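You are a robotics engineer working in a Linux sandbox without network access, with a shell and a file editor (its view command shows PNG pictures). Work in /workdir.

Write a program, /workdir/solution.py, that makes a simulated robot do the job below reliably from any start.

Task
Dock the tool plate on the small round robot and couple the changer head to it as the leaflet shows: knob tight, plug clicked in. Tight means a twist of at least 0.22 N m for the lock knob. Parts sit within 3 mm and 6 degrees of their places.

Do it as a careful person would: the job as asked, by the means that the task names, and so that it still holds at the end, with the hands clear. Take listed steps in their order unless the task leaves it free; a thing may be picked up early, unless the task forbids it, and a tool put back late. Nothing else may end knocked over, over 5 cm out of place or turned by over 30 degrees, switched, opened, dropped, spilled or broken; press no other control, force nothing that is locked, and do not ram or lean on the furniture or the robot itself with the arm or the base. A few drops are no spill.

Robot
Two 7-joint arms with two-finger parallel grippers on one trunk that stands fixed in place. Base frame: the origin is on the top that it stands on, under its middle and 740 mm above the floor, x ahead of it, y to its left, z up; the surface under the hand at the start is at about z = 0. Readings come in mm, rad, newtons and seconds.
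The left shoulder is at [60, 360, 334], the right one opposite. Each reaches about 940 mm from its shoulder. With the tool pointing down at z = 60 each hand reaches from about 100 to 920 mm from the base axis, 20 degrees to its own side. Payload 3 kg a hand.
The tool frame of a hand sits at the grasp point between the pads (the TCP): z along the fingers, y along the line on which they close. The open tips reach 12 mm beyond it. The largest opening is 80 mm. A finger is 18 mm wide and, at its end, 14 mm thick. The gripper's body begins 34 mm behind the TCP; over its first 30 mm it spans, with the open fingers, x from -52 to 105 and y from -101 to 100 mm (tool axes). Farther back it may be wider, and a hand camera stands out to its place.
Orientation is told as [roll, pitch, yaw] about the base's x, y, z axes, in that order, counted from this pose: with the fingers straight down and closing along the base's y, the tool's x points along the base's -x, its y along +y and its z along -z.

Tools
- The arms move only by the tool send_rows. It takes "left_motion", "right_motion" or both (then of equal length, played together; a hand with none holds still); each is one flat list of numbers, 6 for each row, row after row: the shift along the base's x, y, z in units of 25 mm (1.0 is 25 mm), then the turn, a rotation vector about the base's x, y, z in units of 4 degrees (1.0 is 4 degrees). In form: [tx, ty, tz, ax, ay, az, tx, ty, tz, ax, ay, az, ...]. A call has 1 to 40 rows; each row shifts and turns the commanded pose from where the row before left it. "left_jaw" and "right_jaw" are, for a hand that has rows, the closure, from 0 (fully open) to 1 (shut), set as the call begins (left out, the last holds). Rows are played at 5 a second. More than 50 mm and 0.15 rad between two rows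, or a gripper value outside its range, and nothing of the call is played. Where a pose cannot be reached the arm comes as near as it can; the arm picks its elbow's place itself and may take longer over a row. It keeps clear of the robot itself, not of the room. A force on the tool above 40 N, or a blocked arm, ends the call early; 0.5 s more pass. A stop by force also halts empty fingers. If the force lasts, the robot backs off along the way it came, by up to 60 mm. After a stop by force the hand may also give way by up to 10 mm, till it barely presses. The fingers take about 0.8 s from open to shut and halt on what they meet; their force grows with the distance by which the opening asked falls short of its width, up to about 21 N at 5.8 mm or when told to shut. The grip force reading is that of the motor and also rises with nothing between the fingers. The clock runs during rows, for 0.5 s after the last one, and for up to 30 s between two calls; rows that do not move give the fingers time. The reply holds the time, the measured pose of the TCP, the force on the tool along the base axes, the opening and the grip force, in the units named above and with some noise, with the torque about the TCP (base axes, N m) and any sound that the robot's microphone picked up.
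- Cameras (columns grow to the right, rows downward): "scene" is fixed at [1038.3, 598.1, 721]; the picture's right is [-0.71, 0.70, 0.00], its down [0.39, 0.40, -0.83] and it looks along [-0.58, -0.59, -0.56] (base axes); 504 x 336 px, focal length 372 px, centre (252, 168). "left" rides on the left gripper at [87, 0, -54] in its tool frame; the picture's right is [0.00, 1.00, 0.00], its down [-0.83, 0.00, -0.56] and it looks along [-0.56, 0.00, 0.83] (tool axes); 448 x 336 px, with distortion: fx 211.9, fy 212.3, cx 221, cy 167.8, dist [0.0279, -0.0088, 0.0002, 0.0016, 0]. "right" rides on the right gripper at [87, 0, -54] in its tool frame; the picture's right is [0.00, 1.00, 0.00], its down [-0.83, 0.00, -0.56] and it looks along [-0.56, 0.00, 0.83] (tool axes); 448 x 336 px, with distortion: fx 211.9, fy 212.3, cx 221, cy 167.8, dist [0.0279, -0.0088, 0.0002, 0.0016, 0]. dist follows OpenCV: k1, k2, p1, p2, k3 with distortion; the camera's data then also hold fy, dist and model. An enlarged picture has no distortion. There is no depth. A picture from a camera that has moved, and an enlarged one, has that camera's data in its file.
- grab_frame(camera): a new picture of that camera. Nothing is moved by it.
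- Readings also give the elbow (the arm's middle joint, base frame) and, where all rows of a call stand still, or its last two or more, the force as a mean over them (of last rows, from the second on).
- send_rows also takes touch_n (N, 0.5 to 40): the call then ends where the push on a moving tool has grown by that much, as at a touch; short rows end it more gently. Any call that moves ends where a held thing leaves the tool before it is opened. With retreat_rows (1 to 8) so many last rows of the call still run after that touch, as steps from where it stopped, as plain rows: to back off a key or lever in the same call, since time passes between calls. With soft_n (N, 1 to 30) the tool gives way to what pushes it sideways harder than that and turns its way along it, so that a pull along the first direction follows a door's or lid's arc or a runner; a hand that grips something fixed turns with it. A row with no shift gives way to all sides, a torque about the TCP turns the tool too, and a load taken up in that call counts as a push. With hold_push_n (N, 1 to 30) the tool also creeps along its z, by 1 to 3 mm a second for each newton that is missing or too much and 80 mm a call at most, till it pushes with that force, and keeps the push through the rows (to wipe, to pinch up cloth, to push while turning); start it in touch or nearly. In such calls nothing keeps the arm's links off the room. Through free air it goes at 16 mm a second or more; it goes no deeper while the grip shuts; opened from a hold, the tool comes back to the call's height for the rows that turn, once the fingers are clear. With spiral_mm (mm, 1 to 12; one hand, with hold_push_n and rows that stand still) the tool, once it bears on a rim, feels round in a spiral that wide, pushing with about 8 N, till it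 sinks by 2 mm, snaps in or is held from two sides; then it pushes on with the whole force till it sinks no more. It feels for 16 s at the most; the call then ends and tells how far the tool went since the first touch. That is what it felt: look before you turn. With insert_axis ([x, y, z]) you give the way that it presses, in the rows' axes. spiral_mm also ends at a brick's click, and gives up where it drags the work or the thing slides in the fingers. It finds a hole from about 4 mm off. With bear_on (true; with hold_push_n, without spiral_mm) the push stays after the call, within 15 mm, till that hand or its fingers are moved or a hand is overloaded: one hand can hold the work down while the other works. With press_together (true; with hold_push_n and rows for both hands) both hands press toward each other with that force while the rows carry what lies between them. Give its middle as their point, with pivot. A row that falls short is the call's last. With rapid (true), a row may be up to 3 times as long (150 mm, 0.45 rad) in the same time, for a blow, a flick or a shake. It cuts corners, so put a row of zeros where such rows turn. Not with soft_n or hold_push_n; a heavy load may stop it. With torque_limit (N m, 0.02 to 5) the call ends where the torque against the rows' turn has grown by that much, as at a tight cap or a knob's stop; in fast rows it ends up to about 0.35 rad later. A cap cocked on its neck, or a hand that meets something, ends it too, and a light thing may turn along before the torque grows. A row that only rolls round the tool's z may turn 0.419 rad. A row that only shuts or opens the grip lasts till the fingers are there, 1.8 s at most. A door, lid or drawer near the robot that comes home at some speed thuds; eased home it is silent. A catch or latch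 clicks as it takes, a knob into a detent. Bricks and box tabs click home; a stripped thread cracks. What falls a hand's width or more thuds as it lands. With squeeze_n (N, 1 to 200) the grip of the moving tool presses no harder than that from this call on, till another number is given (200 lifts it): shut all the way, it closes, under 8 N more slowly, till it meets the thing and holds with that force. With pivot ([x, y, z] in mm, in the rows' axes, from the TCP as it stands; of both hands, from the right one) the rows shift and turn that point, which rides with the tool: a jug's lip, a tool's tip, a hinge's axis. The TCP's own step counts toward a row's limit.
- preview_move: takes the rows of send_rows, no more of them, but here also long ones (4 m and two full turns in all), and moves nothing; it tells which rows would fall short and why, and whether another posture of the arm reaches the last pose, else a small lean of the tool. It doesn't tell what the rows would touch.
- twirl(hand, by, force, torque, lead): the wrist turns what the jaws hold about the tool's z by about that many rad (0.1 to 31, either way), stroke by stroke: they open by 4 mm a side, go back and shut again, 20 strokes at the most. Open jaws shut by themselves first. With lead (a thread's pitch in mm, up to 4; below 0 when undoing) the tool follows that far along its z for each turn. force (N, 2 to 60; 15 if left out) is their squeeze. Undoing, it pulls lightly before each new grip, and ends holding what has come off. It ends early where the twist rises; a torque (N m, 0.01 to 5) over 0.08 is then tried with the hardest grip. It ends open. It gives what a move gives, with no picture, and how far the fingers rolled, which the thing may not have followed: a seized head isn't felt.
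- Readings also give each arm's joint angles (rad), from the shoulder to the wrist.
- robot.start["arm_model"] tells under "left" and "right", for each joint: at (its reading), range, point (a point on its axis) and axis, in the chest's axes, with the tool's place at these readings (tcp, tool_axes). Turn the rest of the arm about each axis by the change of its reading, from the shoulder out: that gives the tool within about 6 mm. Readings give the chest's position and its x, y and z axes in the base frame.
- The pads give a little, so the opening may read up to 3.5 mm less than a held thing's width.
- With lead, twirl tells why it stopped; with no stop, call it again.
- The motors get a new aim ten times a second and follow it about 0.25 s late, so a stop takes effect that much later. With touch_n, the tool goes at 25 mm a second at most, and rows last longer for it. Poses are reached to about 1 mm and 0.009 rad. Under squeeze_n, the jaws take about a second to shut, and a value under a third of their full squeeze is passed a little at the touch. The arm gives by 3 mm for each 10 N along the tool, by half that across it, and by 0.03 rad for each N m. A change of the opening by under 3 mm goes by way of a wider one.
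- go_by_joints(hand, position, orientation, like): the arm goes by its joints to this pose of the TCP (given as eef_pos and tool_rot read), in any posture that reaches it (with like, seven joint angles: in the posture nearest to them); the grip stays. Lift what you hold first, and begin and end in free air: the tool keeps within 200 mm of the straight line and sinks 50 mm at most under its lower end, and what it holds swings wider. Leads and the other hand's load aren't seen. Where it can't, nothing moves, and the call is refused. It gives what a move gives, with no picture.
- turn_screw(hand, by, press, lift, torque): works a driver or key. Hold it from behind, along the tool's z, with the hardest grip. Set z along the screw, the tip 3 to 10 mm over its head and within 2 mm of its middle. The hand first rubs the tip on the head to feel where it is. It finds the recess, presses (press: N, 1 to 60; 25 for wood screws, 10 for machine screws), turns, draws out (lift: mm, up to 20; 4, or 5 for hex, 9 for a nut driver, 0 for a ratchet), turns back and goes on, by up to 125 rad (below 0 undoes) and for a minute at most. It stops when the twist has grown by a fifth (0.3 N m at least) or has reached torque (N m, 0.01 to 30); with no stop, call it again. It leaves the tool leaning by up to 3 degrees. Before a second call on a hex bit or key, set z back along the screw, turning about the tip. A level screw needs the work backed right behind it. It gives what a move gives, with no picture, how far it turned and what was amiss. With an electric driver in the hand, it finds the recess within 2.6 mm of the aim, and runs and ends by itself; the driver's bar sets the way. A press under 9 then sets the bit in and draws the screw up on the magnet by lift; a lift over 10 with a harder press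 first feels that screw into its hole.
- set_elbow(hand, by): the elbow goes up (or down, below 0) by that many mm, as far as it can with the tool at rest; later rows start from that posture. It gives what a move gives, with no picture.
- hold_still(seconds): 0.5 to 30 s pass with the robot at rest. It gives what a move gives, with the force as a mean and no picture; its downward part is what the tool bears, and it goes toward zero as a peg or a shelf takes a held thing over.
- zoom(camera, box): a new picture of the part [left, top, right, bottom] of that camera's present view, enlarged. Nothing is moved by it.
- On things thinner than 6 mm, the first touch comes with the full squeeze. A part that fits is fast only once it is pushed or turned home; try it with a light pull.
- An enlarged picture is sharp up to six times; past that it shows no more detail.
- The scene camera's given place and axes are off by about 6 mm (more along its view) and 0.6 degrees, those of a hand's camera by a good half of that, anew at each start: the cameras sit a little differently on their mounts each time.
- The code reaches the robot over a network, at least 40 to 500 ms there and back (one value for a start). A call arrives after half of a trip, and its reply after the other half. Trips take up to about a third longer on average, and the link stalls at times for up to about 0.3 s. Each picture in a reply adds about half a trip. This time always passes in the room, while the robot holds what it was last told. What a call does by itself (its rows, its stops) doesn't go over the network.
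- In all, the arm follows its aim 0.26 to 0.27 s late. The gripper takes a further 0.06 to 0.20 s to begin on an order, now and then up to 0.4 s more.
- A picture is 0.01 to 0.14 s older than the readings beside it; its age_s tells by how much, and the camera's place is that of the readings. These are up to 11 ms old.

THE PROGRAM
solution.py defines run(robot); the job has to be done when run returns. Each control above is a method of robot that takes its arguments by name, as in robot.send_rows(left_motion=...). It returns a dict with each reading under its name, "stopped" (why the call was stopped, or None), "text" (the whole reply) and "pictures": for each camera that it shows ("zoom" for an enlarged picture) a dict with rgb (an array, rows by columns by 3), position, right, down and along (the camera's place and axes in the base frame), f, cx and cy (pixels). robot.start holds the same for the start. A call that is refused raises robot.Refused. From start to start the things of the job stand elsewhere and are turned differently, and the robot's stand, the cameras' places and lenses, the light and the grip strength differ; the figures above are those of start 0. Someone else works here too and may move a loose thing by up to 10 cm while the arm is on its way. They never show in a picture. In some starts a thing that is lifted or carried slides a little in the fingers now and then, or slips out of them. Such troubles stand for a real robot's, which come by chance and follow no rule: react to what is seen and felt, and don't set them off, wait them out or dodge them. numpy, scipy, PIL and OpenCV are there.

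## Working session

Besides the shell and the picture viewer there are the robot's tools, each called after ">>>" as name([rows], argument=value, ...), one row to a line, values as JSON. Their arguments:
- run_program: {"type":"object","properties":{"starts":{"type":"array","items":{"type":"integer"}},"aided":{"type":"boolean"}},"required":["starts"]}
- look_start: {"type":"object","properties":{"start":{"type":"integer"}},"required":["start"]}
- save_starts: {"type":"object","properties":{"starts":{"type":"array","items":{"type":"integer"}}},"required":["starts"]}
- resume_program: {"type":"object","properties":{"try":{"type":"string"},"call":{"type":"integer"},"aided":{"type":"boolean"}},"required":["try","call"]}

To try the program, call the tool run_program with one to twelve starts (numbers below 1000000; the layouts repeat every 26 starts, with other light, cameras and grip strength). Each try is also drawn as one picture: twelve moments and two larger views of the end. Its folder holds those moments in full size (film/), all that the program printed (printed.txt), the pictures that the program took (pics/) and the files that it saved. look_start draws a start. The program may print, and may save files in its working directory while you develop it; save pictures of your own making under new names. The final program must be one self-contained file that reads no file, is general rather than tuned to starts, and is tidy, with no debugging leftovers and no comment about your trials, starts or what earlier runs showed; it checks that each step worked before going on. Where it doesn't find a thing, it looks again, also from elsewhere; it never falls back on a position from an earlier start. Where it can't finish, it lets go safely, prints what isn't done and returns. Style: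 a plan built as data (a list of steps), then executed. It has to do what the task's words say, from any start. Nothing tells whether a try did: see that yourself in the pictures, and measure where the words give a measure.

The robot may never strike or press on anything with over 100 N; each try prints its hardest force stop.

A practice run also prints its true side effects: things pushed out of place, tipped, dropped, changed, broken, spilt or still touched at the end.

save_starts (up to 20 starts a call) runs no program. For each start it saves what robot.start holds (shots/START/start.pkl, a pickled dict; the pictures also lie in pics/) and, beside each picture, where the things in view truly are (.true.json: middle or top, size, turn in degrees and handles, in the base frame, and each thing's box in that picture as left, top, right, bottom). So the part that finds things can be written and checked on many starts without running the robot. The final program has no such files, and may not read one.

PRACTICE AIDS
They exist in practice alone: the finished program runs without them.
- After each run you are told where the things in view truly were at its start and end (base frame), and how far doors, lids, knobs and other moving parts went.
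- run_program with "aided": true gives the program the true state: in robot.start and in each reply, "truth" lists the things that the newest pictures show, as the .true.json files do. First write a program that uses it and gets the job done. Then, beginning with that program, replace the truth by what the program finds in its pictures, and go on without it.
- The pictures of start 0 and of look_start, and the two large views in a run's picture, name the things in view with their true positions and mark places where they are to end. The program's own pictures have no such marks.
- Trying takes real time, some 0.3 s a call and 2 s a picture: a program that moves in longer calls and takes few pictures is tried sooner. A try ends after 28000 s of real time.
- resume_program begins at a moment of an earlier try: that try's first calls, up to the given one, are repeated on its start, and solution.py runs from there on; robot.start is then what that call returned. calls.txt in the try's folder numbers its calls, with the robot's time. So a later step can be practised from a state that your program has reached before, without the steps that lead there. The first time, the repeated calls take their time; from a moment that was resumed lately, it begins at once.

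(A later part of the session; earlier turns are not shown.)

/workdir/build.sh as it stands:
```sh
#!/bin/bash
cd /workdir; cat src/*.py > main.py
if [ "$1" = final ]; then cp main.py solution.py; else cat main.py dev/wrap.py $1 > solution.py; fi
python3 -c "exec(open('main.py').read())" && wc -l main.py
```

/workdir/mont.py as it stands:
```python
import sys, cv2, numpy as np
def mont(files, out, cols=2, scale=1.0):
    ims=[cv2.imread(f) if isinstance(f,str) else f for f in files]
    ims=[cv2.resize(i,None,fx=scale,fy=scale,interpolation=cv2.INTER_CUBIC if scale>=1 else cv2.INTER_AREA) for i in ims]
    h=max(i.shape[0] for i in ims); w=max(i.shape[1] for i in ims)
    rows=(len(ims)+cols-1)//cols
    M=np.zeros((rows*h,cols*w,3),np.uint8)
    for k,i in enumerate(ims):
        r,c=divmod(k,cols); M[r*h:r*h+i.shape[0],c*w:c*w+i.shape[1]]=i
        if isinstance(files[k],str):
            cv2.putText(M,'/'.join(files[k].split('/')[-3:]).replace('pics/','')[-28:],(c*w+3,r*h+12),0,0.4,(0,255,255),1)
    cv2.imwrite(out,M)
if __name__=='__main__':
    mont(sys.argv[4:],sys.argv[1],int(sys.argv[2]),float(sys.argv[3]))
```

```bash
cd /workdir && cat src/4_arm.py src/5_plan.py
```

```text
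# ---------------------------------------------------------------------------------------- arms

LINK_RADII = np.array([75] * 4 + [65] * 4 + [55] * 3)
HAND_BALLS = np.array([[0, 0, -20, 55], [0, 70, -70, 50], [0, -70, -70, 50], [90, 0, -70, 35]])
BALL_RADII = np.r_[LINK_RADII, HAND_BALLS[:, 3]]


class Arm:
    """One arm with its hand and camera: what it can reach, where it is, and its motions."""

    def __init__(self, robot, side, readings):
        self.robot, self.side, self.readings = robot, side, readings
        self.camera = Camera(robot, side)
        model, chest = robot.start["arm_model"][side], np.eye(4)
        chest[:3] = np.c_[np.transpose(readings["chest axes"]), readings["chest position"]]
        self.zero, self.limits = np.array(model["at"]), np.array(model["range"])
        self.points, self.axes = moved(chest, model["point"]), unit(np.array(model["axis"]) @ chest[:3, :3].T)
        self.tool_at_zero = np.eye(4)
        self.tool_at_zero[:3] = chest[:3] @ np.r_[np.c_[np.transpose(model["tool_axes"]), model["tcp"]], [[0, 0, 0, 1]]]
        self.shoulder = self.points[0]
        self.roll_sign = np.sign(self.chain(self.zero[None])[1][0, 6] @ -self.tool_at_zero[:3, 2])
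        self.aim = self.tool

    # What the readings tell.

    @property
    def tool(self):
        roll, pitch, yaw = np.degrees(self.readings[self.side + "_tool_rot"])
        return pose(self.readings[self.side + "_eef_pos"] + self.camera.bias, yaw, pitch, roll) @ TOOL_DOWN

    @property
    def joints(self):
        return np.array(self.readings[self.side + "_joint angles"])

    @property
    def state(self):
        return self.unwound(state_of(self.tool), self.joints[6])

    @property
    def opening(self):
        return self.readings[self.side + "_gripper_width"]

    # Kinematics.

    def azimuth(self, states):
        return heading(states[..., :2] - self.shoulder[:2])

    def unwound(self, states, wrist=None):
        """The same states, with the yaw that lies nearest to the wrist's angle (or its mid range)."""
        states = np.array(states, float)
        wrist = self.limits[6].mean() if wrist is None else wrist
        near = self.azimuth(states) + self.roll_sign * np.degrees(wrist)
        states[..., 3] = near + wrapped(states[..., 3] - near)
        return states

    def chain(self, joints):
        """For rows of joint angles: a point on each joint's axis, the axes, and the tool's pose."""
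        total, points, axes = np.tile(np.eye(4), (len(joints), 1, 1)), [], []
        for point, axis, change in zip(self.points, self.axes, (joints - self.zero).T):
            points.append(total[:, :3, :3] @ point + total[:, :3, 3])
            axes.append(total[:, :3, :3] @ axis)
            link = np.tile(np.eye(4), (len(joints), 1, 1))
            link[:, :3, :3] = Rotation.from_rotvec(change[:, None] * axis).as_matrix()
            link[:, :3, 3] = point - link[:, :3, :3] @ point
            total = total @ link
        return np.stack(points, 1), np.stack(axes, 1), total @ self.tool_at_zero

    def solve(self, states):
        """Joint angles for hand states, elbow up, and whether each state is reached."""
        goals, joints = tool_poses(states), np.tile([0, 0.2, 0, 2.0, 0, 0.9, 0], (len(states), 1))
        joints[:, 0] = np.radians(self.azimuth(states)) * np.sign(self.axes[0, 2])
        joints[:, 6] = np.radians(states[:, 3] - self.azimuth(states)) * self.roll_sign
        for turn in range(24):
            joints = np.clip(joints, self.limits[:, 0], self.limits[:, 1])
            points, axes, tools = self.chain(joints)
            twist = Rotation.from_matrix(goals[:, :3, :3] @ tools[:, :3, :3].transpose(0, 2, 1)).as_rotvec()
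            error = np.c_[(goals[:, :3, 3] - tools[:, :3, 3]) / 300, twist]
            jacobian = np.concatenate([np.cross(axes, tools[:, None, :3, 3] - points) / 300, axes], 2)
            jacobian[:, 2] *= 0.15
            gain = np.linalg.solve(jacobian.transpose(0, 2, 1) @ jacobian + 0.002 * np.eye(6), error[..., None])
            step = (jacobian @ gain)[..., 0] * [1, 1, 0.15, 1, 1, 1, 1]
            joints = joints + step / np.maximum(1, 2 * np.abs(step).max(1, keepdims=True))
        return joints, length(error) < 0.005

    def balls(self, joints):
        """Centres of balls (see BALL_RADII) that fill the links and the hand."""
        points, _, tools = self.chain(np.reshape(joints, (-1, 7)))
        shoulder, elbow, wrist = points[:, 1], points[:, 3], points[:, 4]
        centres = [shoulder + (elbow - shoulder) * share for share in (0, 0.33, 0.67, 1)]
        centres += [elbow + (wrist - elbow) * share for share in (0.25, 0.5, 0.75, 1)]
        in_tool = [(0, 0, -260), (0, 0, -205), (0, 0, -150), *HAND_BALLS[:, :3]]
        return np.stack(centres + [tools[:, :3, :3] @ point + tools[:, :3, 3] for point in np.array(in_tool)], 1)

    # Motions.

    def call(self, control, **arguments):
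        reply = getattr(self.robot, control)(**arguments)
        self.readings.update(reply)
        return reply

    def rows(self, states):
        """The rows that take the commanded pose through these states."""
        poses = np.r_[self.aim[None], tool_poses(states)]
        twists = Rotation.from_matrix(poses[1:, :3, :3] @ poses[:-1, :3, :3].transpose(0, 2, 1)).as_rotvec()
        return np.c_[np.diff(poses[:, :3, 3], axis=0) / 25, np.degrees(twists) / 4].ravel().tolist()

    def trust_readings(self, share):
        """Bring the remembered command closer to the measured pose."""
        gap = inverse(self.aim) @ self.tool
        twist = Rotation.from_matrix(gap[:3, :3]).as_rotvec(degrees=True)
        self.aim = self.aim @ nudge(share * np.r_[gap[:3, 3], twist])

    def play(self, states, opening=None, **options):
        """Send one row for each state. Returns the last reply."""
        if opening is not None:
            options[self.side + "_jaw"] = float(np.clip(1 - opening / 80, 0, 1))
        for first in range(0, len(states), 40):
            part = states[first:first + 40]
            reply = self.call("send_rows", **{self.side + "_motion": self.rows(part)}, **options)
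            self.aim = tool_poses(part[-1])[0]
            astray = length(self.aim[:3, 3] - self.tool[:3, 3]) > 8
            self.trust_readings(1.0 if reply["stopped"] or astray or "hold_push_n" in options else 0.3)
            if reply["stopped"] or astray:
                break
        return reply

    @property
    def commanded(self):
        return self.unwound(state_of(self.aim), self.joints[6])

    def glide(self, goal, step=30.0, **options):
        """Go straight to a state nearby."""
        start, goal = self.commanded, np.array(goal, float)
        goal[3] = start[3] + wrapped(goal[3] - start[3])
        return self.play(spaced([start, goal], step)[1:], **options)

    def shift(self, offset, step=30.0, **options):
        return self.glide(self.commanded + np.r_[offset, 0, 0], step, **options)

    def settle(self, goal, tolerance=0.5):
        """Go to a state nearby and work off the error that remains across the table."""
        for _ in range(5):
            self.glide(goal, 12)
            if length(self.state[:2] - goal[:2]) < tolerance:
                break
            self.trust_readings(0.7)

    def set_opening(self, opening):
        return self.play([self.commanded] * 3, opening)

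    def can_play(self, states):
        """Whether the robot itself expects to reach all of these states."""
        states = states[np.unique(np.linspace(0, len(states) - 1, 38).astype(int))]
        return "fall short" not in self.robot.preview_move(**{self.side + "_motion": self.rows(states)})["text"]

    def set_bias(self, bias):
        """Shift what this arm reads, so that both arms agree on where things are."""
        self.camera.bias = self.camera.bias + bias
        self.aim = pose(bias) @ self.aim

    # Pictures.

    def look_at_pixel(self, pixel, zoom):
        return self.camera.take(pixel, zoom, Thing("hand", self.tool, hand_shape(round(self.opening))))

    def look(self, point=None, radius=None):
        """The camera's whole picture, or one enlarged to show that radius round a point."""
        if point is None:
            return self.look_at_pixel(None, 1)
        local = moved(inverse(self.tool @ CAMERA_IN_TOOL), point)
        pixel = self.camera.centre + self.camera.focal * local[:2] / local[2]
        return self.look_at_pixel(pixel, self.camera.size[1] / 2 / (self.camera.focal * radius / local[2]))


def spaced(states, step):
    """States along straight lines through the given ones, at most `step` mm and a like angle apart."""
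    result = [np.array(states[0], float)]
    for start, end in zip(states, states[1:]):
        change = np.subtract(end, start)
        count = int(np.ceil(max(length(change[:3]) / step, length(change[3:]) / min(7.5, step / 2), 1e-6)))
        result += [start + change * (i + 1) / count for i in range(count)]
    return np.array(result)


# ------------------------------------------------------------------------------------ planning

@dataclass(frozen=True)
class Grip:
    """A way to hold a part: its width there, and how far above its foot the fingertips end."""
    width: float
    tips: float
    any_yaw: bool = True
    most_lean: float = 70
    cost: float = 0

    @property
    def opening(self):
        return self.width + 20


GRIPS = {
    "blue post": [Grip(20, 16), Grip(10, 38.5, cost=25)],
    "orange post": [Grip(20, 16), Grip(7, 38.5, cost=25)],
    "plate": [Grip(8, 24, most_lean=26), Grip(54, 9.5, any_yaw=False, cost=15)],
    "pin": [Grip(12, 15.5)],
    "head": [Grip(54, 4, any_yaw=False)],
    "knob": [Grip(35, 3)],
    "plug": [Grip(18, 15)],
}
YAWS = np.arange(0, 360, 15)
PITCH_TIERS = ((0,), (15, -15, 25, -25), (5, -5, 10, -10, 35, 45))
FINGER_TIP = np.array([9, 0, 12])
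HOVER = 55
DETOUR = 70


@dataclass(order=True)
class Choice:
    """A hand state for an arm, with what goes with it."""
    cost: float
    arm: Arm = field(compare=False)
    state: np.ndarray = field(compare=False)
    grip: Grip = field(default=None, compare=False)
    direct: bool = field(default=True, compare=False)
    shift: np.ndarray = field(default=None, compare=False)
    slack: np.ndarray = field(default=None, compare=False)


def ranked(costs, arm, states, **details):
    return sorted(Choice(cost, arm, state, **details) for cost, state in zip(costs, states) if np.isfinite(cost))


def raised(states, height):
    return np.asarray(states, float) + [0, 0, height, 0, 0]


def in_hand(part, tool):
    """The part as it lies in the tool's frame. A round part is spun about its axis to face the fingers."""
    held = inverse(tool) @ part.pose
    if part.name in ROUND_PARTS:
        across = unit(np.cross((0, 1, 0), held[:3, 2]))
        held[:3, :2] = np.c_[across, np.cross(held[:3, 2], across)]
    return part.at(held)


def lean(held):
    """The angle between a held part's axis and the hand's."""
    return angle_between(held.pose[:3, 2], -UP)


def grasp_states(part, grip, pitches):
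    """Hand states from which the fingers close on a part."""
    axis = part.pose[:3, 2]
    if grip.any_yaw and abs(axis[2]) > 0.7:
        yaws = YAWS
    else:
        yaws = heading(axis if grip.any_yaw else part.pose[:3, 0]) + np.array([0, 180])
    states = np.array([[0, 0, 0, yaw, pitch] for yaw in yaws for pitch in pitches], float)
    tools = tool_poses(states)[:, :3, :3]
    along, down = (np.abs(vector @ tools) @ FINGER_TIP for vector in (axis, UP))
    states[:, :3] = moved(part.pose, (grip.tips + along)[:, None] * UP)
    states[:, 2] = np.maximum(states[:, 2], part.skin[:, 2].min() + down + 2)
    return states[-tools[:, :, 2] @ axis > np.cos(np.radians(grip.most_lean))]


class World:
    """What stands where, and which hand states and paths keep clear of it."""

    def __init__(self, arms):
        self.arms, self.things = arms, {}
        self.fixtures = [Thing("mast", pose())] + [Thing("arm base", pose(arm.shoulder * (1, 1, 0))) for arm in arms]
        self.table = np.zeros((0, 2))
        self.known_free = np.vstack([(centre + circle(radius, 0, 12))[:, :2] for arm in arms
                                     for centre, radius in zip(arm.balls(arm.joints)[0], BALL_RADII)])

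    def others(self, *skip):
        return [thing for key, thing in self.things.items() if key not in skip] + self.fixtures

    def add_table(self, points):
        points = np.vstack([self.table, points]).astype(np.float32)
        self.table = cv2.convexHull(points)[:, 0] if len(points) else points

    def beyond(self, points, *areas):
        """How far points lie outside the outline of some areas."""
        sides = ConvexHull(np.vstack(areas)).equations
        return (points[..., :2] @ sides[:, :2].T + sides[:, 2]).max(-1)

    def rate(self, arm, states, opening, skip=(), held=None, margin=2.5):
        """A cost for each hand state: infinite if out of reach or closer to something than the margin.

        Walls may stand anywhere past the table's edge, so overhanging it costs too.
        """
        joints, reached = arm.solve(states)
        slack = np.minimum(joints - arm.limits[:, 0], arm.limits[:, 1] - joints) - [0, 0, 0, 0.04, 0, 0, 0.06]
        slack = np.c_[slack, joints[:, 3] - 0.5]
        balls, tools, hand = arm.balls(joints), tool_poses(states), hand_shape(round(opening))
        overhang = (self.beyond(balls, self.table, self.known_free) + BALL_RADII).max(1)
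        cost = 30 * np.maximum(0.35 - slack, 0).sum(1) + 0.25 * np.maximum(overhang, 0)
        cost[~reached | (slack.min(1) < 0.03)] = np.inf
        others = self.others(*skip)
        points = np.vstack([thing.skin for thing in others])
        not_own = length(points[:, :2] - arm.shoulder[:2]) > 190
        margins = np.broadcast_to(margin, len(states))
        for i in np.flatnonzero(np.isfinite(cost)):
            back, tool = inverse(tools[i]), tools[i]
            near = moved(back, points[length(points - moved(tool, (0, 0, -60))) < 175])
            gap = min(hand.distance(near).min(initial=50),
                      (hand.distance(moved(back, balls[i, :3])) - LINK_RADII[:3]).min(),
                      (cdist(balls[i, 3:11], points[not_own]).min(1) - LINK_RADII[3:]).min())
            if held is not None:
                gap = min(gap, held.distance(near).min(initial=50), moved(tool, held.skin)[:, 2].min())
            floor = moved(tool, hand.corners)[:, 2].min()
            cost[i] += np.inf if gap < margins[i] or floor < 1.2 else 0.03 * max(25 - gap, 0) ** 2
        return cost

    def rate_descent(self, arm, states, opening, skip=()):
        """As rate, for states that are entered from straight above."""
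        cost = self.rate(arm, states, opening, skip)
        usable = np.isfinite(cost)
        if usable.any():
            cost[usable] += 0.5 * self.rate(arm, raised(states[usable], HOVER), opening, skip)
        return cost

    def effort(self, arm, states, active):
        """A small cost for the way to these states, and for waking the other arm."""
        change = states - arm.state
        return 0.004 * length(change[:, :3]) + 0.012 * np.abs(change[:, 3]) + (0 if arm is active else 8)

    def placings(self, arm, key, held, grip, seat):
        """Ways to put a held part at a pose, the cheapest first."""
        seats = [seat @ pose(yaw=yaw) for yaw in (YAWS if held.name in ROUND_PARTS else [0])]
        states = arm.unwound([state_of(each @ inverse(held.pose)) for each in seats])
        off_centre = np.abs(states[:, 3] - arm.azimuth(states) - arm.roll_sign * np.degrees(arm.limits[6].mean()))
        return ranked(self.rate_descent(arm, states, grip.width + 12, [key]) + 0.015 * off_centre, arm, states)

    def grasps(self, key, seat, active, most_lean=90):
        """Ways to grip a part, counting what it then costs to seat it or to set it down in between."""
        part, choices, endings = self.things[key], [], {}
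        for pitches in PITCH_TIERS:
            for grip, arm in itertools.product(GRIPS[part.name], self.arms):
                states = arm.unwound(grasp_states(part, grip, pitches))
                if not len(states) or (choices and min(choices).cost < grip.cost + 15):
                    continue
                cost = self.rate_descent(arm, states, grip.opening, [key]) + grip.cost
                cost += self.effort(arm, states, active) + 0.45 * np.abs(states[:, 4])
                for choice in ranked(cost, arm, states, grip=grip)[:12]:
                    held = in_hand(part, tool_poses(choice.state)[0])
                    kind = (arm.side, grip, *(held.pose[:3, :3].round(1).ravel() + 0.0))
                    if kind not in endings:
                        placings = self.placings(arm, key, held, grip, seat) if lean(held) < most_lean else []
                        endings[kind] = placings[0].cost if placings else np.inf
                    choice.direct = endings[kind] < DETOUR
                    choice.cost += 0.1 * lean(held) + min(endings[kind], DETOUR)
                    choices.append(choice)
            if choices and min(choices).cost < 30:
                break
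        return sorted(choices)

    def free_places(self, key):
        """Poses on the open table where a part could be set down, the roomiest first."""
        part, centre = self.things[key], self.things["round robot"].pose[:3, 3]
        points = np.vstack([thing.skin for thing in self.others(key)])
        places = np.array([centre * (1, 1, 0) + radius * direction(yaw) for radius in (230, 290, 350) for yaw in YAWS])
        room = np.minimum(cdist(places[:, :2], points[:, :2]).min(1), -self.beyond(places, self.table))
        order = np.argsort(0.05 * length(places - part.pose[:3, 3]) - np.minimum(room, 130))
        return [pose(places[i], heading(places[i] - centre) + yaw) for i in order if room[i] > part.shape.radius + 25
                for yaw in ([0] if part.name in ROUND_PARTS else [0, 180])]

    def with_thing_at(self, key, new_pose):
        """A copy of the world in which one thing stands elsewhere."""
        world = copy.copy(self)
        world.things = {**self.things, key: self.things[key].at(new_pose)}
        return world

    def pushes(self, key, seat, active):
        """Ways to slide a flat part, with shut fingers on a flat side, to where it can be gripped."""
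        part, choices = self.things[key], []
        points = np.vstack([thing.skin for thing in self.others(key)])
        for way in np.array([(0, 1, 0), (0, -1, 0), (-1, 0, 0)]):
            forward, behind, ends = part.pose[:3, :3] @ way, (part.shape.corners @ way).min(), []
            for distance in (35, 55, 80, 110, 140):
                after = self.with_thing_at(key, pose(distance * forward) @ part.pose)
                there = after.things[key]
                if there.distance(points).min() < 12 or self.beyond(there.skin, self.table).max() > -30:
                    break
                ends += [(grasp.cost + 0.1 * distance, distance) for grasp in after.grasps(key, seat, active)[:1]]
            for arm, gap in itertools.product(self.arms if ends else (), (17, 23, 30)):
                states = arm.unwound([[*(part.pose[:3, 3] + (behind - gap) * forward + z * UP), heading(forward) + yaw, pitch]
                                      for z in (18, 24) for yaw in (0, 90, 180, 270) for pitch in range(-28, 36, 7)])
                cost = self.rate_descent(arm, states, 0) + self.effort(arm, states, active) + 0.2 * np.abs(states[:, 4])
                states, cost = states[np.isfinite(cost)], cost[np.isfinite(cost)]
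                for end_cost, distance in ends if len(states) else ():
                    shift = (distance + gap - 14) * forward
                    way_cost = np.max([self.rate_descent(arm, states + np.r_[share * shift, 0, 0], 0, [key])
                                       for share in (0.33, 0.67, 1)], axis=0)
                    choices += ranked(cost + way_cost + end_cost, arm, states, shift=shift, slack=(gap - 12) * forward)
        return sorted(choices)

    def viewpoints(self, arms, active, target, distance, skip=(), yaws=YAWS[::2], pitches=(0, -15, 20)):
        """Hand states from which the camera sees a point unhindered, above and beside the fingers."""
        choices = []
        for arm in arms:
            states = np.array([[0, 0, 0, yaw, pitch] for yaw in yaws for pitch in pitches], float)
            cameras = tool_poses(states) @ CAMERA_IN_TOOL
            eyes = target - distance * cameras[:, :3, :3] @ unit(np.array([0, -0.25, 1]))
            states[:, :3] = eyes - cameras[:, :3, 3]
            states = arm.unwound(states)
            cost = self.rate(arm, states, 80, margin=20)
            cost += self.effort(arm, states, active) + 0.15 * np.abs(states[:, 4])
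            spots = target + circle(25, 8, 6)
            for total, state, eye in zip(cost, states, eyes):
                if np.isfinite(total):
                    hidden = np.any([thing.hides(spots, eye) for thing in self.others(*skip)], axis=0)
                    choices.append(Choice(total + 60 * hidden.mean(), arm, state))
        return sorted(choices)

    def routes(self, arm, goal, opening, skip=(), held=None):
        """Clear paths to a state, one state for each row: the low and straight ones first."""
        start, goal, found = arm.commanded, np.array(goal, float), []
        paths = [[start, goal]]
        for height, eased in itertools.product((max(start[2], goal[2]), 170, 240, 320, 410), (False, True)):
            if height >= max(start[2], goal[2]) - (60 if height > 400 else 0):
                ends = [self.eased(arm, state) if eased else state.copy() for state in (start, goal)]
                ends[0][2] = ends[1][2] = height
                paths += [[start, *ends, goal], [start, *self.arc(arm, *ends), goal]]
        for path in paths:
            states = spaced(path, 35 if held else 45)
            from_ends = np.minimum(length(states[:, :2] - start[:2]), length(states[:, :2] - goal[:2]))
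            cost = self.rate(arm, states[1:], opening, skip, held, np.clip(2 + from_ends[1:] / 3, 2, 22))
            if np.isfinite(cost).all():
                found.append((cost.max() + 0.3 * len(states), states[1:]))
                if cost.max() < max(cost[0], cost[-1]) + 4:
                    break
        return [states for _, states in sorted(found, key=lambda pair: pair[0])]

    @staticmethod
    def eased(arm, state):
        """A state in the same direction from the shoulder, at a comfortable reach."""
        reach = np.clip(length(state[:2] - arm.shoulder[:2]), 390, 660)
        return np.r_[(arm.shoulder + reach * direction(arm.azimuth(state)))[:2], state[2:4], 0]

    @staticmethod
    def arc(arm, start, end):
        """States from one to another, swinging round the shoulder."""
        polar = [np.r_[length(state[:2] - arm.shoulder[:2]), arm.azimuth(state), state[2:]] for state in (start, end)]
        return [np.r_[(arm.shoulder + each[0] * direction(each[1]))[:2], each[2:]] for each in np.linspace(*polar, 5)]

    @staticmethod
    def gap_between(first_balls, second_balls):
        """For each posture of the first arm, its least distance from any posture of the second."""
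        gaps = length(first_balls[:, None, :, None] - second_balls[None, :, None])
        return (gaps - BALL_RADII[:, None] - BALL_RADII).min((1, 2, 3))

    def parkings(self, arm, busy_balls):
        """States in which an idle arm leaves room for the other one's postures."""
        states = np.array([[*(arm.shoulder + reach * direction(azimuth))[:2], z, azimuth + twist, 0]
                           for reach in (300, 380) for azimuth in range(-70, 71, 10) for z in (330, 450)
                           for twist in (0, 90 * np.sign(-arm.shoulder[1]))])
        gap = self.gap_between(arm.balls(arm.solve(states)[0]), busy_balls)
        cost = self.rate(arm, states, arm.opening, margin=25) + self.effort(arm, states, arm)
        cost += 0.25 * np.maximum(110 - gap, 0) + 2 * np.maximum(35 - gap, 0)
        return ranked(cost, arm, states)
```

```bash
cd /workdir && cat src/6_job.py dev/wrap.py dev/core.py dev/truth.py
```

```text
# ----------------------------------------------------------------------------------------- job

@dataclass(frozen=True)
class Step:
    """Bring a part to its seat: where its foot ends up on its base, and how far it sinks to get there."""
    action: str
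    part: str
    base: str
    seat: tuple
    depth: float


PLAN = [
    Step("set_in", "blue post", "round robot", (-38, 0, 88), 12),
    Step("set_in", "orange post", "round robot", (38, 0, 88), 12),
    Step("set_in", "plate", "round robot", (0, 0, 124), 13),
    Step("set_in", "pin 1", "plate", (*PIN_HOLES[0], 4), 12),
    Step("set_in", "pin 2", "plate", (*PIN_HOLES[1], 4), 12),
    Step("set_in", "head", "plate", (0, 0, 16), 38),
    Step("screw_on", "knob", "head", (0, 0, 26), 12),
    Step("click_in", "plug", "head", (64, 0, 16), 10),
]
SEARCH_ORDER = ("holder", "plate", "head", "knob", "plug", "blue post", "orange post", "pin 1", "pin 2")
ATTEMPTS = 7
SURE = 0.42
THREAD_PITCH = 1.25
TIGHTENING_TWIST = 0.35


def kind_of(key):
    return key.rstrip(" 12")


class Job:
    """Carries out the plan, checking each step by touch and by eye."""

    def __init__(self, robot):
        readings = dict(robot.start)
        self.arms = [Arm(robot, side, readings) for side in ("left", "right")]
        self.scene = Camera(robot, "scene")
        self.world = World(self.arms)
        self.things = self.world.things
        self.held = self.held_key = self.grip = None
        self.last_seen = {}

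    # Getting about.

    def travel(self, arm, goal, opening=None, onward=None, skip=()):
        """Take a clear path to a state, from which another can be reached. False if there is none."""
        held = self.held if arm is self.arm else None
        skip = [*skip, self.held_key]
        for states in self.world.routes(arm, goal, opening or arm.opening, skip, held)[:2]:
            whole = states if onward is None else np.vstack([states, spaced([goal, onward], 30)[1:]])
            self.make_room(arm, whole)
            if arm.can_play(whole):
                self.arm = arm
                self.checked(arm.play(states, opening))
                if length(arm.state[:3] - goal[:3]) > 10:
                    raise Trouble("the arm fell short of its goal")
                return True
        return False

    def travel_to_any(self, choices):
        if not any(self.travel(choice.arm, choice.state) for choice in choices[:5]):
            raise Trouble("no clear way for the arm")

    def make_room(self, arm, states):
        """Park the other arm if it stands near these states."""
        idle = self.arms[arm is self.arms[0]]
        here, busy = arm.balls(arm.joints), arm.balls(arm.solve(states)[0])
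        if self.world.gap_between(idle.balls(idle.joints), busy)[0] > 40:
            return
        above_work = arm.unwound([[*self.things["round robot"].pose[:2, 3], 200, yaw, 0] for yaw in (0, 90)])
        for choice in self.world.parkings(idle, np.r_[busy, arm.balls(arm.solve(above_work)[0])])[:8]:
            for route in self.world.routes(idle, choice.state, idle.opening, [self.held_key]):
                gaps = self.world.gap_between(idle.balls(idle.solve(route)[0]), here)
                if gaps.min() > min(gaps[0] - 5, 15) and idle.can_play(route):
                    self.checked(idle.play(route))
                    return

    @staticmethod
    def checked(reply):
        if reply["stopped"]:
            raise Trouble(reply["stopped"])

    def rise(self, height=HOVER):
        self.checked(self.arm.shift(height * UP, 20))

    # Looking.

    def prepare(self):
        """Find the round robot, survey the table round it, and tune both hand cameras on its rings."""
        overview = self.scene.take()
        self.note_table(overview)
        self.things["round robot"] = find_drum(overview)
        self.arm = min(self.arms, key=lambda arm: abs(length(self.centre - arm.shoulder * (1, 1, 0)) - 500))
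        views = [view for azimuth in self.compass(4) for view in self.survey(azimuth)]
        self.note_leaflet([overview, *views])
        for arm in sorted(self.arms, key=lambda arm: arm is not self.arm):
            self.calibrate(arm)
        self.note_leaflet([view for view in views if view.hand], self.things.get("leaflet"))
        self.spot(SEARCH_ORDER, views)

    @property
    def centre(self):
        return self.things["round robot"].pose[:3, 3] * (1, 1, 0)

    def compass(self, count):
        """Directions all round, in an order that the wrist can follow without unwinding."""
        azimuths = [self.arm.unwound([*self.centre, 360 * i / count, 0])[3] for i in range(count)]
        return sorted(azimuths, key=lambda yaw: yaw * np.sign(np.mean(azimuths) - self.arm.state[3] + 1e-6))

    def survey(self, azimuth, radius=270, distance=480):
        """Two pictures of the table, looking outward from the round robot."""
        target = self.centre + radius * direction(azimuth)
        choices = self.world.viewpoints(self.arms, self.arm, target, distance, yaws=azimuth + np.array([0, -20, 20]),
                                        pitches=(0, 12, -12))
        if not any(self.travel(choice.arm, choice.state, 80) for choice in choices[:4]):
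            return []
        views = [self.arm.look_at_pixel((column, 0), 1.75) for column in (0, self.arm.camera.size[0])]
        for view in views:
            self.note_table(view)
        return views

    def note_table(self, view):
        for border in table_region(view):
            points = view.at_height(border[::4, 0], 0)[:, :2]
            self.world.add_table(points[length(points - view.eye[:2]) < 1.8 * view.eye[2]])

    def note_leaflet(self, views, known=None):
        others = self.world.others("leaflet")
        leaflet = refine(known, views, [10, 10, 0, 0, 0, 3], others, reaches=(8, 4)) if known else find_leaflet(views, others)
        if leaflet:
            self.things["leaflet"] = leaflet

    def calibrate(self, arm):
        """Look at the rings from several sides to learn how the camera sits on the hand."""
        known, top = self.things["round robot"], self.centre + 100 * UP
        for distance in (300, 380, 250):
            self.travel_to_any(self.world.viewpoints([arm], arm, top, distance, ["round robot"]))
            views = [arm.look(top, 150)]
            found = find_rings(Thing("drum", pose(self.centre)), views[0])
            if found.score > SURE:
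                break
        else:
            raise Trouble("the round robot's rings are not to be seen")
        top = moved(found.pose, 100 * UP)
        for azimuth, distance, pitch in zip(self.compass(4), (150, 210, 150, 210), (0, 20, 20, 0)):
            choices = self.world.viewpoints([arm], arm, top, distance, yaws=azimuth + np.array([0, -25, 25]),
                                            pitches=(pitch, pitch - 15))
            if any(self.travel(arm, choice.state) for choice in choices[:3]):
                views.append(arm.look(top, 65))
        for halvings in (2, 1, 0):
            level = views
            for _ in range(halvings):
                level = [view.halved() for view in level]
            found = refine(found, level, [6, 6, 0, 0, 0, 3], reaches=(4, 3, 2), mount_slack=[4, 4, 4, 0.6, 0.6, 0.6])
        if found.score < SURE:
            raise Trouble("the camera could not be tuned on the rings")
        if known.name == "drum":
            self.things["round robot"] = found
        else:
            arm.set_bias(known.pose[:3, 3] - found.pose[:3, 3])

    def spot(self, keys, views, fallen=False):
        """Note those of the things that are not known yet and show in these pictures."""
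        for key in keys:
            if key not in self.things:
                found = [thing for view in views for thing in search(kind_of(key), view, self.world.others(), fallen)]
                best = max(found, key=lambda thing: thing.score, default=None)
                if best and best.score > SURE:
                    self.things[key] = best

    def forget(self, key):
        if key in self.things:
            self.last_seen[key] = self.things.pop(key).middle

    def outlooks(self, key):
        """Pictures from more and more places: where the part was last seen, then all round."""
        if key in self.last_seen:
            for distance in (300, 430):
                choices = self.world.viewpoints(self.arms, self.arm, self.last_seen[key] * (1, 1, 0), distance)
                if any(self.travel(choice.arm, choice.state, 80) for choice in choices[:4]):
                    yield [self.arm.look_at_pixel((column, 0), 1.6) for column in (0, self.arm.camera.size[0])]
        for count, radius, distance in ((4, 230, 480), (7, 200, 340), (7, 430, 400)):
            for azimuth in self.compass(count):
                if self.world.beyond(self.centre + radius * direction(azimuth), self.world.table) < 0:
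                    yield self.survey(azimuth, radius, distance)

    def find(self, key):
        """Make sure that a part's place is known."""
        for views in () if key in self.things else self.outlooks(key):
            for fallen in (False, True):
                self.spot([key], views, fallen)
            if key in self.things:
                break
        if key not in self.things:
            raise Trouble(f"the {key} is not to be seen")

    def look_again(self, key):
        """Measure a loose part from close by. One that has gone is forgotten."""
        part, others = self.things[key], self.world.others(key)
        view = self.arm.look(part.middle, min(part.shape.radius, 70) + 22)
        found = judged(slide(part, view, 14, others), view, others)
        if found.score < SURE:
            self.forget(key)
            views = [self.arm.look()]
            for fallen in (False, True):
                self.spot([key], views, fallen)
            raise Trouble(f"the {key} is not where it was")
        self.things[key] = found
        return found

    def look_in_hand(self):
        """Measure how the held part lies in the fingers. Returns the picture."""
        arm, tool = self.arm, self.arm.tool
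        if abs(arm.opening - self.grip.width) > 4.5:
            raise Trouble(f"the {self.held_key} is not in the fingers")
        part = self.held.at(tool @ self.held.pose)
        view = arm.look(part.middle, min(part.shape.radius, 40) + 18)
        part = fit_in_hand(part, view, tool)
        if part.score < 0.25:
            raise Trouble(f"the {self.held_key} cannot be made out in the fingers")
        self.held = in_hand(part, tool)
        return view

    # Picking up and setting down.

    def seat_of(self, step):
        return self.things[step.base].pose @ pose(step.seat)

    def fetch(self, step):
        """Get the part into a grip from which it can be seated."""
        key = step.part
        for _ in range(4):
            self.find(key)
            choices = self.world.grasps(key, self.seat_of(step), self.arm, 3 if step.action == "screw_on" else 90)
            choice = next((each for each in choices[:8] if self.travel(
                each.arm, raised(each.state, HOVER), each.grip.opening, each.state)), None)
            if choice is None:
                self.push_clear(step)
                continue
            self.pick(key, choice)
            if choice.direct:
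                return
            self.set_down(step)
        raise Trouble(f"no good grip on the {key}")

    def pick(self, key, choice):
        arm, planned = self.arm, self.things[key]

        def grasp_on(part):
            change = part.pose @ inverse(planned.pose)
            state = state_of(change @ tool_poses(choice.state)[0])
            return np.r_[state[:3], choice.state[3] + wrapped(state[3] - choice.state[3]), choice.state[4]]

        state = grasp_on(self.look_again(key))
        if not np.isfinite(self.world.rate(arm, state[None], choice.grip.opening, [key], margin=1.5)[0]):
            raise Trouble(f"the {key} stands too close to something for this grip")
        arm.settle(raised(state, HOVER - 8), 1.2)
        self.checked(arm.glide(state, 5, touch_n=6))
        part = self.look_again(key)
        state = grasp_on(part)
        if length(state[:2] - arm.state[:2]) > 7:
            raise Trouble(f"the {key} has moved")
        arm.settle(state, 0.7)
        arm.set_opening(0)
        if abs(arm.opening - choice.grip.width) > 4:
            arm.set_opening(choice.grip.opening)
            raise Trouble(f"the fingers did not close on the {key}")
        self.held, self.held_key, self.grip = in_hand(part, arm.tool), key, choice.grip
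        self.held.pose[1, 3] -= moved(self.held.pose, choice.grip.tips * UP)[1]
        self.rise()

    def bring(self, seat, height):
        """Carry the held part to that height above a pose. Returns the chosen state at the pose itself."""
        for choice in self.world.placings(self.arm, self.held_key, self.held, self.grip, seat)[:5]:
            if self.travel(self.arm, raised(choice.state, height), onward=choice.state):
                return choice.state
        return None

    def state_for(self, seat, like):
        """The hand state that puts the held part at a pose."""
        held = self.held.pose
        if self.held.name in ROUND_PARTS:
            seat = pose(seat[:3, 3], like[3] - state_of(inverse(held))[3])
        state = state_of(seat @ inverse(held))
        state[3] = like[3] + wrapped(state[3] - like[3])
        state[:3] += seat[:3, 3] - (tool_poses(state)[0] @ held)[:3, 3]
        return state

    def foot_height(self):
        return (self.arm.tool @ self.held.pose)[2, 3]

    def let_go(self):
        self.things[self.held_key] = self.held.at(self.arm.tool @ self.held.pose)
        self.arm.set_opening(min(self.grip.width + 12, 80))
        self.held = self.held_key = None
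        self.rise()

    def set_down(self, step):
        """Stand the held part on a free spot of the table, where it can be gripped better."""
        key, most_lean = self.held_key, 3 if step.action == "screw_on" else 90
        for place in self.world.free_places(key)[:16]:
            if not self.world.placings(self.arm, key, self.held, self.grip, place):
                continue
            later = self.world.with_thing_at(key, place).grasps(key, self.seat_of(step), self.arm, most_lean)
            state = self.bring(place, 30) if later and later[0].direct else None
            if state is not None:
                self.look_in_hand()
                state = self.state_for(place, state)
                self.arm.glide(raised(state, 8), 10)
                self.arm.glide(raised(state, -5), 1.5, touch_n=3)
                self.let_go()
                self.things[key] = self.things[key].at(pose(self.things[key].pose[:3, 3] * (1, 1, 0) - place[:3, 3]) @ place)
                return
        raise Trouble(f"no place to set the {key} down")

    def push_clear(self, step):
        """Slide a part that has no room round it for the hand."""
        key = step.part
        choices = [] if self.things[key].name in ROUND_PARTS else self.world.pushes(key, self.seat_of(step), self.arm)
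        for choice in choices[:8]:
            if self.travel(choice.arm, raised(choice.state, HOVER), 0.1, choice.state):
                self.checked(self.arm.glide(choice.state, 5, touch_n=6))
                self.arm.shift(choice.shift, 4, touch_n=15)
                pushed = self.arm.state[:3] - choice.state[:3]
                self.things[key] = self.things[key].at(pose((pushed - choice.slack) * (1, 1, 0)) @ self.things[key].pose)
                self.arm.shift(-4 * unit(choice.shift), 4)
                self.rise()
                self.travel_to_any(self.world.viewpoints(self.arms, self.arm, self.things[key].middle, 260, [key]))
                self.look_again(key)
                return
        raise Trouble(f"the {key} is out of reach")

    # Seating.

    def line_up(self, step):
        """Bring the held part just above its seat. Returns the hand state that would seat it."""
        state = self.bring(self.seat_of(step), step.depth + 22)
        if state is None:
            self.set_down(step)
            raise Trouble(f"the {step.part} has to be gripped anew")
        for height in (step.depth + 9, step.depth + 4):
            self.checked(self.arm.glide(raised(state, height), 8, touch_n=5))
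            if height > step.depth + 5:
                view = self.look_in_hand()
                self.adjust(step.base, view, [self.held.at(self.arm.tool @ self.held.pose)])
                state = self.state_for(self.seat_of(step), state)
        self.arm.settle(raised(state, step.depth + 4))
        return state

    def adjust(self, key, view, hiding=()):
        """Correct a seated thing's place by a picture, if that shows it well."""
        others = [*self.world.others(key, self.held_key), *hiding]
        thing = self.things[key]
        if len(outline(thing, view, others)[0]) > 45:
            found = refine(thing, [view], [0.7, 0.7, 0, 0, 0, 0.4], others, reaches=(5, 3, 2))
            if found.score > SURE:
                self.things[key] = found

    def lower(self, step, state, force, wanted=0.0):
        """Lower the part till it bears, feeling for the hole if need be, to `wanted` above its seat."""
        level = self.seat_of(step)[2, 3] + wanted
        self.arm.shift((state[2] + wanted - 4 - self.arm.state[2]) * UP, 2, touch_n=force)
        if self.foot_height() > level + 1.6:
            self.arm.play([self.arm.commanded] * 3, hold_push_n=max(force, 12), spiral_mm=3, insert_axis=[0, 0, -1])
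        if self.foot_height() > level + 1.6:
            raise Trouble(f"the {step.part} stops {self.foot_height() - level:.0f} mm short")

    def set_in(self, step):
        self.lower(step, self.line_up(step), 8)
        self.let_go()

    def screw_on(self, step):
        state = self.line_up(step)
        self.lower(step, state, 4, step.depth)
        arm = self.arm
        self.things[step.part], self.held, self.held_key = self.held.at(self.seat_of(step)), None, None
        for _ in range(5):
            reply = arm.call("twirl", hand=arm.side, by=25, lead=THREAD_PITCH, torque=TIGHTENING_TWIST)
            arm.trust_readings(1.0)
            if reply["stopped"]:
                break
            arm.settle(np.r_[state[:2], max(arm.state[2], state[2]), arm.state[3], 0], 0.8)
        self.rise()
        if "rose to the torque" not in (reply["stopped"] or ""):
            raise Trouble("the knob did not come tight")

    def click_in(self, step):
        state = self.line_up(step)
        self.lower(step, state, 8, 4)
        for force in (15, 22, 30):
            reply = self.arm.glide(raised(state, -6), 1, touch_n=force)
            if "click" in reply["text"]:
                break
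        self.let_go()

    def confirm(self, step):
        """See that a part sits in its seat, looking from elsewhere too before doubting it."""
        key, seat = step.part, self.seat_of(step)
        part, others = Thing(kind_of(key), seat), self.world.others(key)
        for yaw in (None, 90, -90):
            if yaw is not None:
                self.travel_to_any(self.world.viewpoints([self.arm], self.arm, part.middle, 190, [key],
                                                         self.arm.state[3] + yaw + np.array([0, -30, 30, 180])))
            view = self.arm.look(part.middle, min(part.shape.radius, 60) + 15)
            found = judged(part, view, others, [1.5, 1.5, 0, 0, 0, 0 if part.name in ROUND_PARTS else 1.5])
            if found.score > 0.3 and length(found.pose[:2, 3] - seat[:2, 3]) < 2.5:
                self.things[key] = found
                return
        self.forget(key)
        raise Trouble(f"the {key} does not sit in its place")

    # The whole job.

    def recover(self):
        """After trouble: note a part that has left the fingers, and get the hand up and clear."""
        arm = self.arm
        if self.held and abs(arm.opening - self.grip.width) > 4.5:
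            self.things[self.held_key] = self.held.at(arm.tool @ self.held.pose)
            self.forget(self.held_key)
            self.held = self.held_key = None
        if not np.isfinite(self.world.rate(arm, arm.state[None], arm.opening, [self.held_key], self.held, margin=20)[0]):
            arm.shift(HOVER * UP, 10, touch_n=15)

    def carry_out(self, step):
        for _ in range(ATTEMPTS):
            try:
                if not self.held:
                    self.fetch(step)
                getattr(self, step.action)(step)
                self.confirm(step)
                return True
            except Trouble as trouble:
                print(f"{step.part}: {trouble}")
                self.recover()
        return False


def run(robot):
    job = Job(robot)
    job.prepare()
    for step in PLAN:
        if not job.carry_out(step):
            break

# ======================= DEV WRAPPER
import pickle, time, traceback
LOG=dict(views=[],events=[]); T0=time.time(); LOGF=open('dev.txt','w'); CUR={}
def dprint(*a):
    t=CUR['job'].arms[0].readings['time_s'] if 'job' in CUR else 0
    print('%6.1f'%t,*a,file=LOGF,flush=True)
class Spy:
    def __init__(s,r): s._r=r; s.start=r.start; s.Refused=r.Refused; s.truth=r.start.get('truth')
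    def __getattr__(s,n):
        f=getattr(s._r,n)
        def g(**k):
            r=f(**k)
            if n=='zoom':
                j=CUR['job']; h=k['camera']; a=[a for a in j.arms if a.side==h]
                LOG['views'].append(dict(cam=h,pic=r['pictures']['zoom'],truth=r.get('truth'),tag='/'.join(STACK[-3:]),tool=a[0].tool if a else None,opening=a[0].opening if a else None,mount=a[0].camera.mount.copy() if a else np.zeros(6),bias=a[0].camera.bias.copy() if a else np.zeros(3),things={k:(t.name,t.pose.copy()) for k,t in j.things.items()},held=(j.held_key,j.held.pose.copy()) if j.held else None))
                dprint('      pic',len(LOG['views'])-1,h)
            elif n=='preview_move':
                if 'fall short' in r['text']: dprint('      preview:',r['text'][:230].replace('\n',' '))
            else:
                h='left' if ('left_motion' in k or k.get('hand')=='left') else 'right'
                extra=[l for l in r['text'].split('\n') if not l.startswith(('left_','right_','chest','time_s','stopped'))]
                dprint('     ',n[:5],h[0],len(k.get(h+'_motion',[]))//6,{a:(round(b,2) if isinstance(b,float) else b) for a,b in k.items() if 'motion' not in a},r[h+'_eef_pos'],np.degrees(r[h+'_tool_rot']).round(1).tolist(),'F',r[h+'_force'],'w',r[h+'_gripper_width'],'q',np.round(r[h+'_joint angles'],1).tolist() if n!='send_rows' or len(k.get(h+'_motion',[]))>60 else '',(r['stopped'] or '')[:110],str(extra)[:300] if extra else '')
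            return r
        return g
STACK=[]
def brief(x):
    if isinstance(x,Thing): return '%s@%s y%.1f t%.1f s%.2f'%(x.name,x.pose[:3,3].round(1).tolist(),heading(x.pose[:2,0]),angle_between(x.pose[:3,2],UP),x.score)
    if isinstance(x,Step): return x.part
    if isinstance(x,Arm): return x.side
    if isinstance(x,Choice): return '%s c%.0f %s w%s d%s'%(x.arm.side,x.cost,x.state.round().tolist(),x.grip and x.grip.width,x.direct)
    if isinstance(x,(str,int,float)): return x
    return ''
def traced(name):
    f=getattr(Job,name)
    def g(self,*a,**k):
        CUR['job']=self; STACK.append(name); dprint(' '*len(STACK)+name,*[brief(x) for x in a]); c0=time.process_time()
        try:
            r=f(self,*a,**k); note=''
            if name=='look_in_hand': note='%s lean %.1f'%(brief(self.held),lean(self.held))
            if name=='calibrate': note='%s mount %s bias %s'%(brief(self.things['round robot']),a[0].camera.mount.round(2),a[0].camera.bias.round(2))
            if name=='look_again': note=brief(r)
            if name=='adjust': note=brief(self.things[a[0]])
            if name=='confirm': note='%s seat %s'%(brief(self.things[a[0].part]),self.seat_of(a[0])[:3,3].round(1))
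            if name=='lower': note='foot %.1f seat %.1f'%(self.foot_height(),self.seat_of(a[0])[2,3])
            if name=='spot': note='; '.join(brief(self.things[k]) if k in self.things else k+' MISSING' for k in a[0])
            if name=='note_leaflet': note=brief(self.things.get('leaflet'))
            if note or time.process_time()-c0>3: dprint(' '*len(STACK)+'=>',name,note,'cpu %.1f'%(time.process_time()-c0))
            return r
        except Trouble as t:
            dprint(' '*len(STACK)+'TROUBLE',name,t); raise
        finally: STACK.pop()
    setattr(Job,name,g)
for n in 'prepare survey note_leaflet calibrate spot find look_again look_in_hand fetch pick set_down push_clear line_up adjust lower set_in screw_on click_in confirm recover let_go carry_out'.split(): 
    if hasattr(Job,n): traced(n)
_run=run
def run(robot):
    try: _run(Spy(robot))
    except Exception: dprint(traceback.format_exc()); print(traceback.format_exc()[-600:])
    finally:
        LOG['start']=robot.start; pickle.dump(LOG,open('log.pkl','wb')); print('real %.0f s cpu %.0f s'%(time.time()-T0,time.process_time()))
import glob,pickle,json,time,sys
sys.path.insert(0,'/workdir')
for f in sorted(glob.glob('/workdir/src/*.py')): exec(compile(open(f).read(),f,'exec'))
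from mont import mont
def overlay(view,things,others=(),k=2,crop=None,label=None):
    im=cv2.resize(view.rgb[...,::-1].astype(np.uint8),None,fx=k,fy=k,interpolation=cv2.INTER_CUBIC)
    for t in things:
        _,px,_=outline(t,view,[o for o in list(others)+list(things) if o is not t])
        for u in px: cv2.circle(im,(int(((u[0]+.5)*k-.5)*16),int(((u[1]+.5)*k-.5)*16)),12,(0,255,0) if 'plug' not in t.name else (255,0,255),-1,cv2.LINE_AA,4)
    if crop is not None:
        c=(view.project(things[0].middle)*k).astype(int); im=cv2.getRectSubPix(im,(2*crop,2*crop),(float(c[0]),float(c[1])))
    if label: cv2.putText(im,label,(4,16),0,.5,(0,255,255),1)
    return im
def tp(l):
    T=np.eye(4); T[:3,:3]=l['R']; T[:3,3]=l['p']; return T
NAMES={'blue rest post':'blue post','orange rest post':'orange post','oval tool plate':'plate','guide pin':'pin','changer head':'head','lock knob':'knob','code plug':'plug','leaflet':'leaflet','small round robot':'round robot','peg holder':'holder'}
def true_thing(t):
    n=NAMES[t['name']]; c=np.array(t['centre'],float); T=pose((c[0],c[1],t['foot_top_z'][0]),t['yaw'])
    if n=='head': T=T@pose((2,0,0))
    return Thing(n,T)
def true_things(lists):
    seen={}
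    for L in lists:
        for t in L: seen[(t['name'],tuple(np.round(np.array(t['centre'][:2])/4).astype(int)) if 'pin' in t['name'] else 0)]=t
    out={};k=0
    for t in seen.values():
        th=true_thing(t)
        if th.name=='pin': k+=1; out['pin %d'%k]=th
        else: out[th.name]=th
    return out
def shot_things(i): return true_things([json.load(open('/workdir/shots/%d/pics/000_%s.true.json'%(i,c)))['things'] for c in ('scene','left','right')])
class FR:
    def __init__(s,i): s.start=pickle.load(open('/workdir/shots/%d/start.pkl'%i,'rb'))
SEATS=[('blue post',(-38,0,88)),('orange post',(38,0,88)),('plate',(0,0,124)),('pin 1',(-20,15,128)),('pin 2',(20,15,128)),('head',(0,0,140)),('knob',(0,0,166)),('plug',(64,0,156))]
def shot_view(i,c):
    s=pickle.load(open('/workdir/shots/%d/start.pkl'%i,'rb')); p=dict(s['pictures'][c]); hand=None
    if c!='scene':
        K=np.array([[p['f'],0,p['cx']-.5],[0,p['fy'],p['cy']-.5],[0,0,1]]); p['rgb']=cv2.undistort(p['rgb'],K,p['dist'])
        hand=Thing('hand',pose(s[c+'_eef_pos'])@TOOL_DOWN,hand_shape(80))
    return View(p,Camera(FR(i),c),hand)
```

```bash
cd /workdir && ./build.sh
```

```text
1629 main.py
```

>>> run_program(starts=[0,4], aided=true)

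```text
start 0: the program ran to its end; ended at 10 s after 7 calls; force stops 1, the hardest at 42 N; side effects: none; picture: runs/009_start0/film.png
truly, at the start (base frame, mm): blue rest post middle [593.0, -148.0, 25.0], turned 31.0 degrees; orange rest post middle [674.0, 76.0, 25.0], turned -37.0 degrees; oval tool plate middle [169.0, 127.0, 27.0], turned 38.0 degrees; guide pin middle [820.0, -92.0, 18.0], turned -58.0 degrees; guide pin middle [481.0, -268.0, 18.0], turned 168.0 degrees; changer head middle [157.0, -74.0, 13.0], turned -146.0 degrees; lock knob middle [576.0, 35.0, 9.0], turned -46.0 degrees; code plug middle [620.0, 140.0, 22.0], turned -117.0 degrees; leaflet middle [736.0, -381.0, 133.0], turned -172.0 degrees; small round robot middle [400.0, -80.0, 50.0], turned -180.0 degrees; peg holder middle [670.0, -60.0, 9.0], turned -180.0 degrees
truly, at the end (base frame, mm): blue rest post middle [593.0, -148.0, 25.0], turned 31.0 degrees; orange rest post middle [674.0, 76.0, 25.0], turned -37.0 degrees; oval tool plate middle [169.0, 127.0, 27.0], turned 38.0 degrees; guide pin middle [820.0, -92.0, 18.0], turned -58.0 degrees; guide pin middle [481.0, -268.0, 18.0], turned 168.0 degrees; changer head middle [157.0, -74.0, 13.0], turned -146.0 degrees; lock knob middle [576.0, 35.0, 9.0], turned -46.0 degrees; code plug middle [620.0, 140.0, 22.0], turned -117.0 degrees; small round robot middle [400.0, -80.0, 50.0], turned -180.0 degrees; peg holder middle [670.0, -60.0, 9.0], turned -180.0 degrees
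el(choice.arm, choice.state, 80) for choice in choices[:4]):
               ~~~~~~~~~~~^^^^^^^^^^^^^^^^^^^^^^^^^^^^^^
  File "solution.py", line 1237, in travel
    self.make_room(arm, whole)
    ~~~~~~~~~~~~~~^^^^^^^^^^^^
  File "solution.py", line 1261, in make_room
    self.checked(idle.play(route))
    ~~~~~~~~~~~~^^^^^^^^^^^^^^^^^^
  File "solution.py", line 1267, in checked
    raise Trouble(reply["stopped"])
<run_path>.Trouble: stopped in row 6 (right hand): the force on the tool passed its limit at 42 N (the readings are from after the stop); the commanded pose is now the measured one

real 14 s cpu 10 s

start 4: the program ran to its end; ended at 53 s after 30 calls; force stops 0; side effects: none; picture: runs/009_start4/film.png
truly, at the start (base frame, mm): blue rest post middle [499.0, -17.0, 25.0], turned -69.0 degrees; orange rest post middle [173.0, -120.0, 25.0], turned 177.0 degrees; oval tool plate middle [320.0, -400.0, 27.0], turned -75.0 degrees; guide pin middle [252.0, 43.0, 18.0], turned 161.0 degrees; guide pin middle [490.0, 146.0, 18.0], turned 177.0 degrees; changer head middle [489.0, -487.0, 13.0], turned -37.0 degrees; lock knob middle [150.0, -192.0, 9.0], turned 64.0 degrees; code plug middle [440.0, 59.0, 22.0], turned 35.0 degrees; leaflet middle [669.0, -50.0, 133.0], turned -103.0 degrees; peg holder middle [360.0, 70.0, 9.0], turned -90.0 degrees; small round robot middle [380.0, -200.0, 50.0], turned -90.0 degrees
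truly, at the end (base frame, mm): blue rest post middle [499.0, -17.0, 25.0], turned -69.0 degrees; orange rest post middle [173.0, -120.0, 25.0], turned 177.0 degrees; oval tool plate middle [320.0, -400.0, 27.0], turned -75.0 degrees; guide pin middle [252.0, 43.0, 18.0], turned 161.0 degrees; guide pin middle [490.0, 146.0, 18.0], turned 177.0 degrees; changer head middle [489.0, -487.0, 13.0], turned -37.0 degrees; lock knob middle [150.0, -192.0, 9.0], turned 64.0 degrees; code plug middle [440.0, 59.0, 22.0], turned 35.0 degrees; small round robot middle [380.0, -200.0, 50.0], turned -90.0 degrees; leaflet middle [669.0, -50.0, 133.0], turned -103.0 degrees; peg holder middle [360.0, 70.0, 9.0], turned -90.0 degrees
eback (most recent call last):
  File "solution.py", line 1687, in run
    try: _run(Spy(robot))
         ~~~~^^^^^^^^^^^^
  File "solution.py", line 1626, in run
    job.prepare()
    ~~~~~~~~~~~^^
  File "solution.py", line 1668, in g
    r=f(self,*a,**k); note=''
  File "solution.py", line 1283, in prepare
    self.calibrate(arm)
    ~~~~~~~~~~~~~~^^^^^
  File "solution.py", line 1668, in g
    r=f(self,*a,**k); note=''
  File "solution.py", line 1329, in calibrate
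    raise Trouble("the round robot's rings are not to be seen")
<run_path>.Trouble: the round robot's rings are not to be seen

real 70 s cpu 29 s
```

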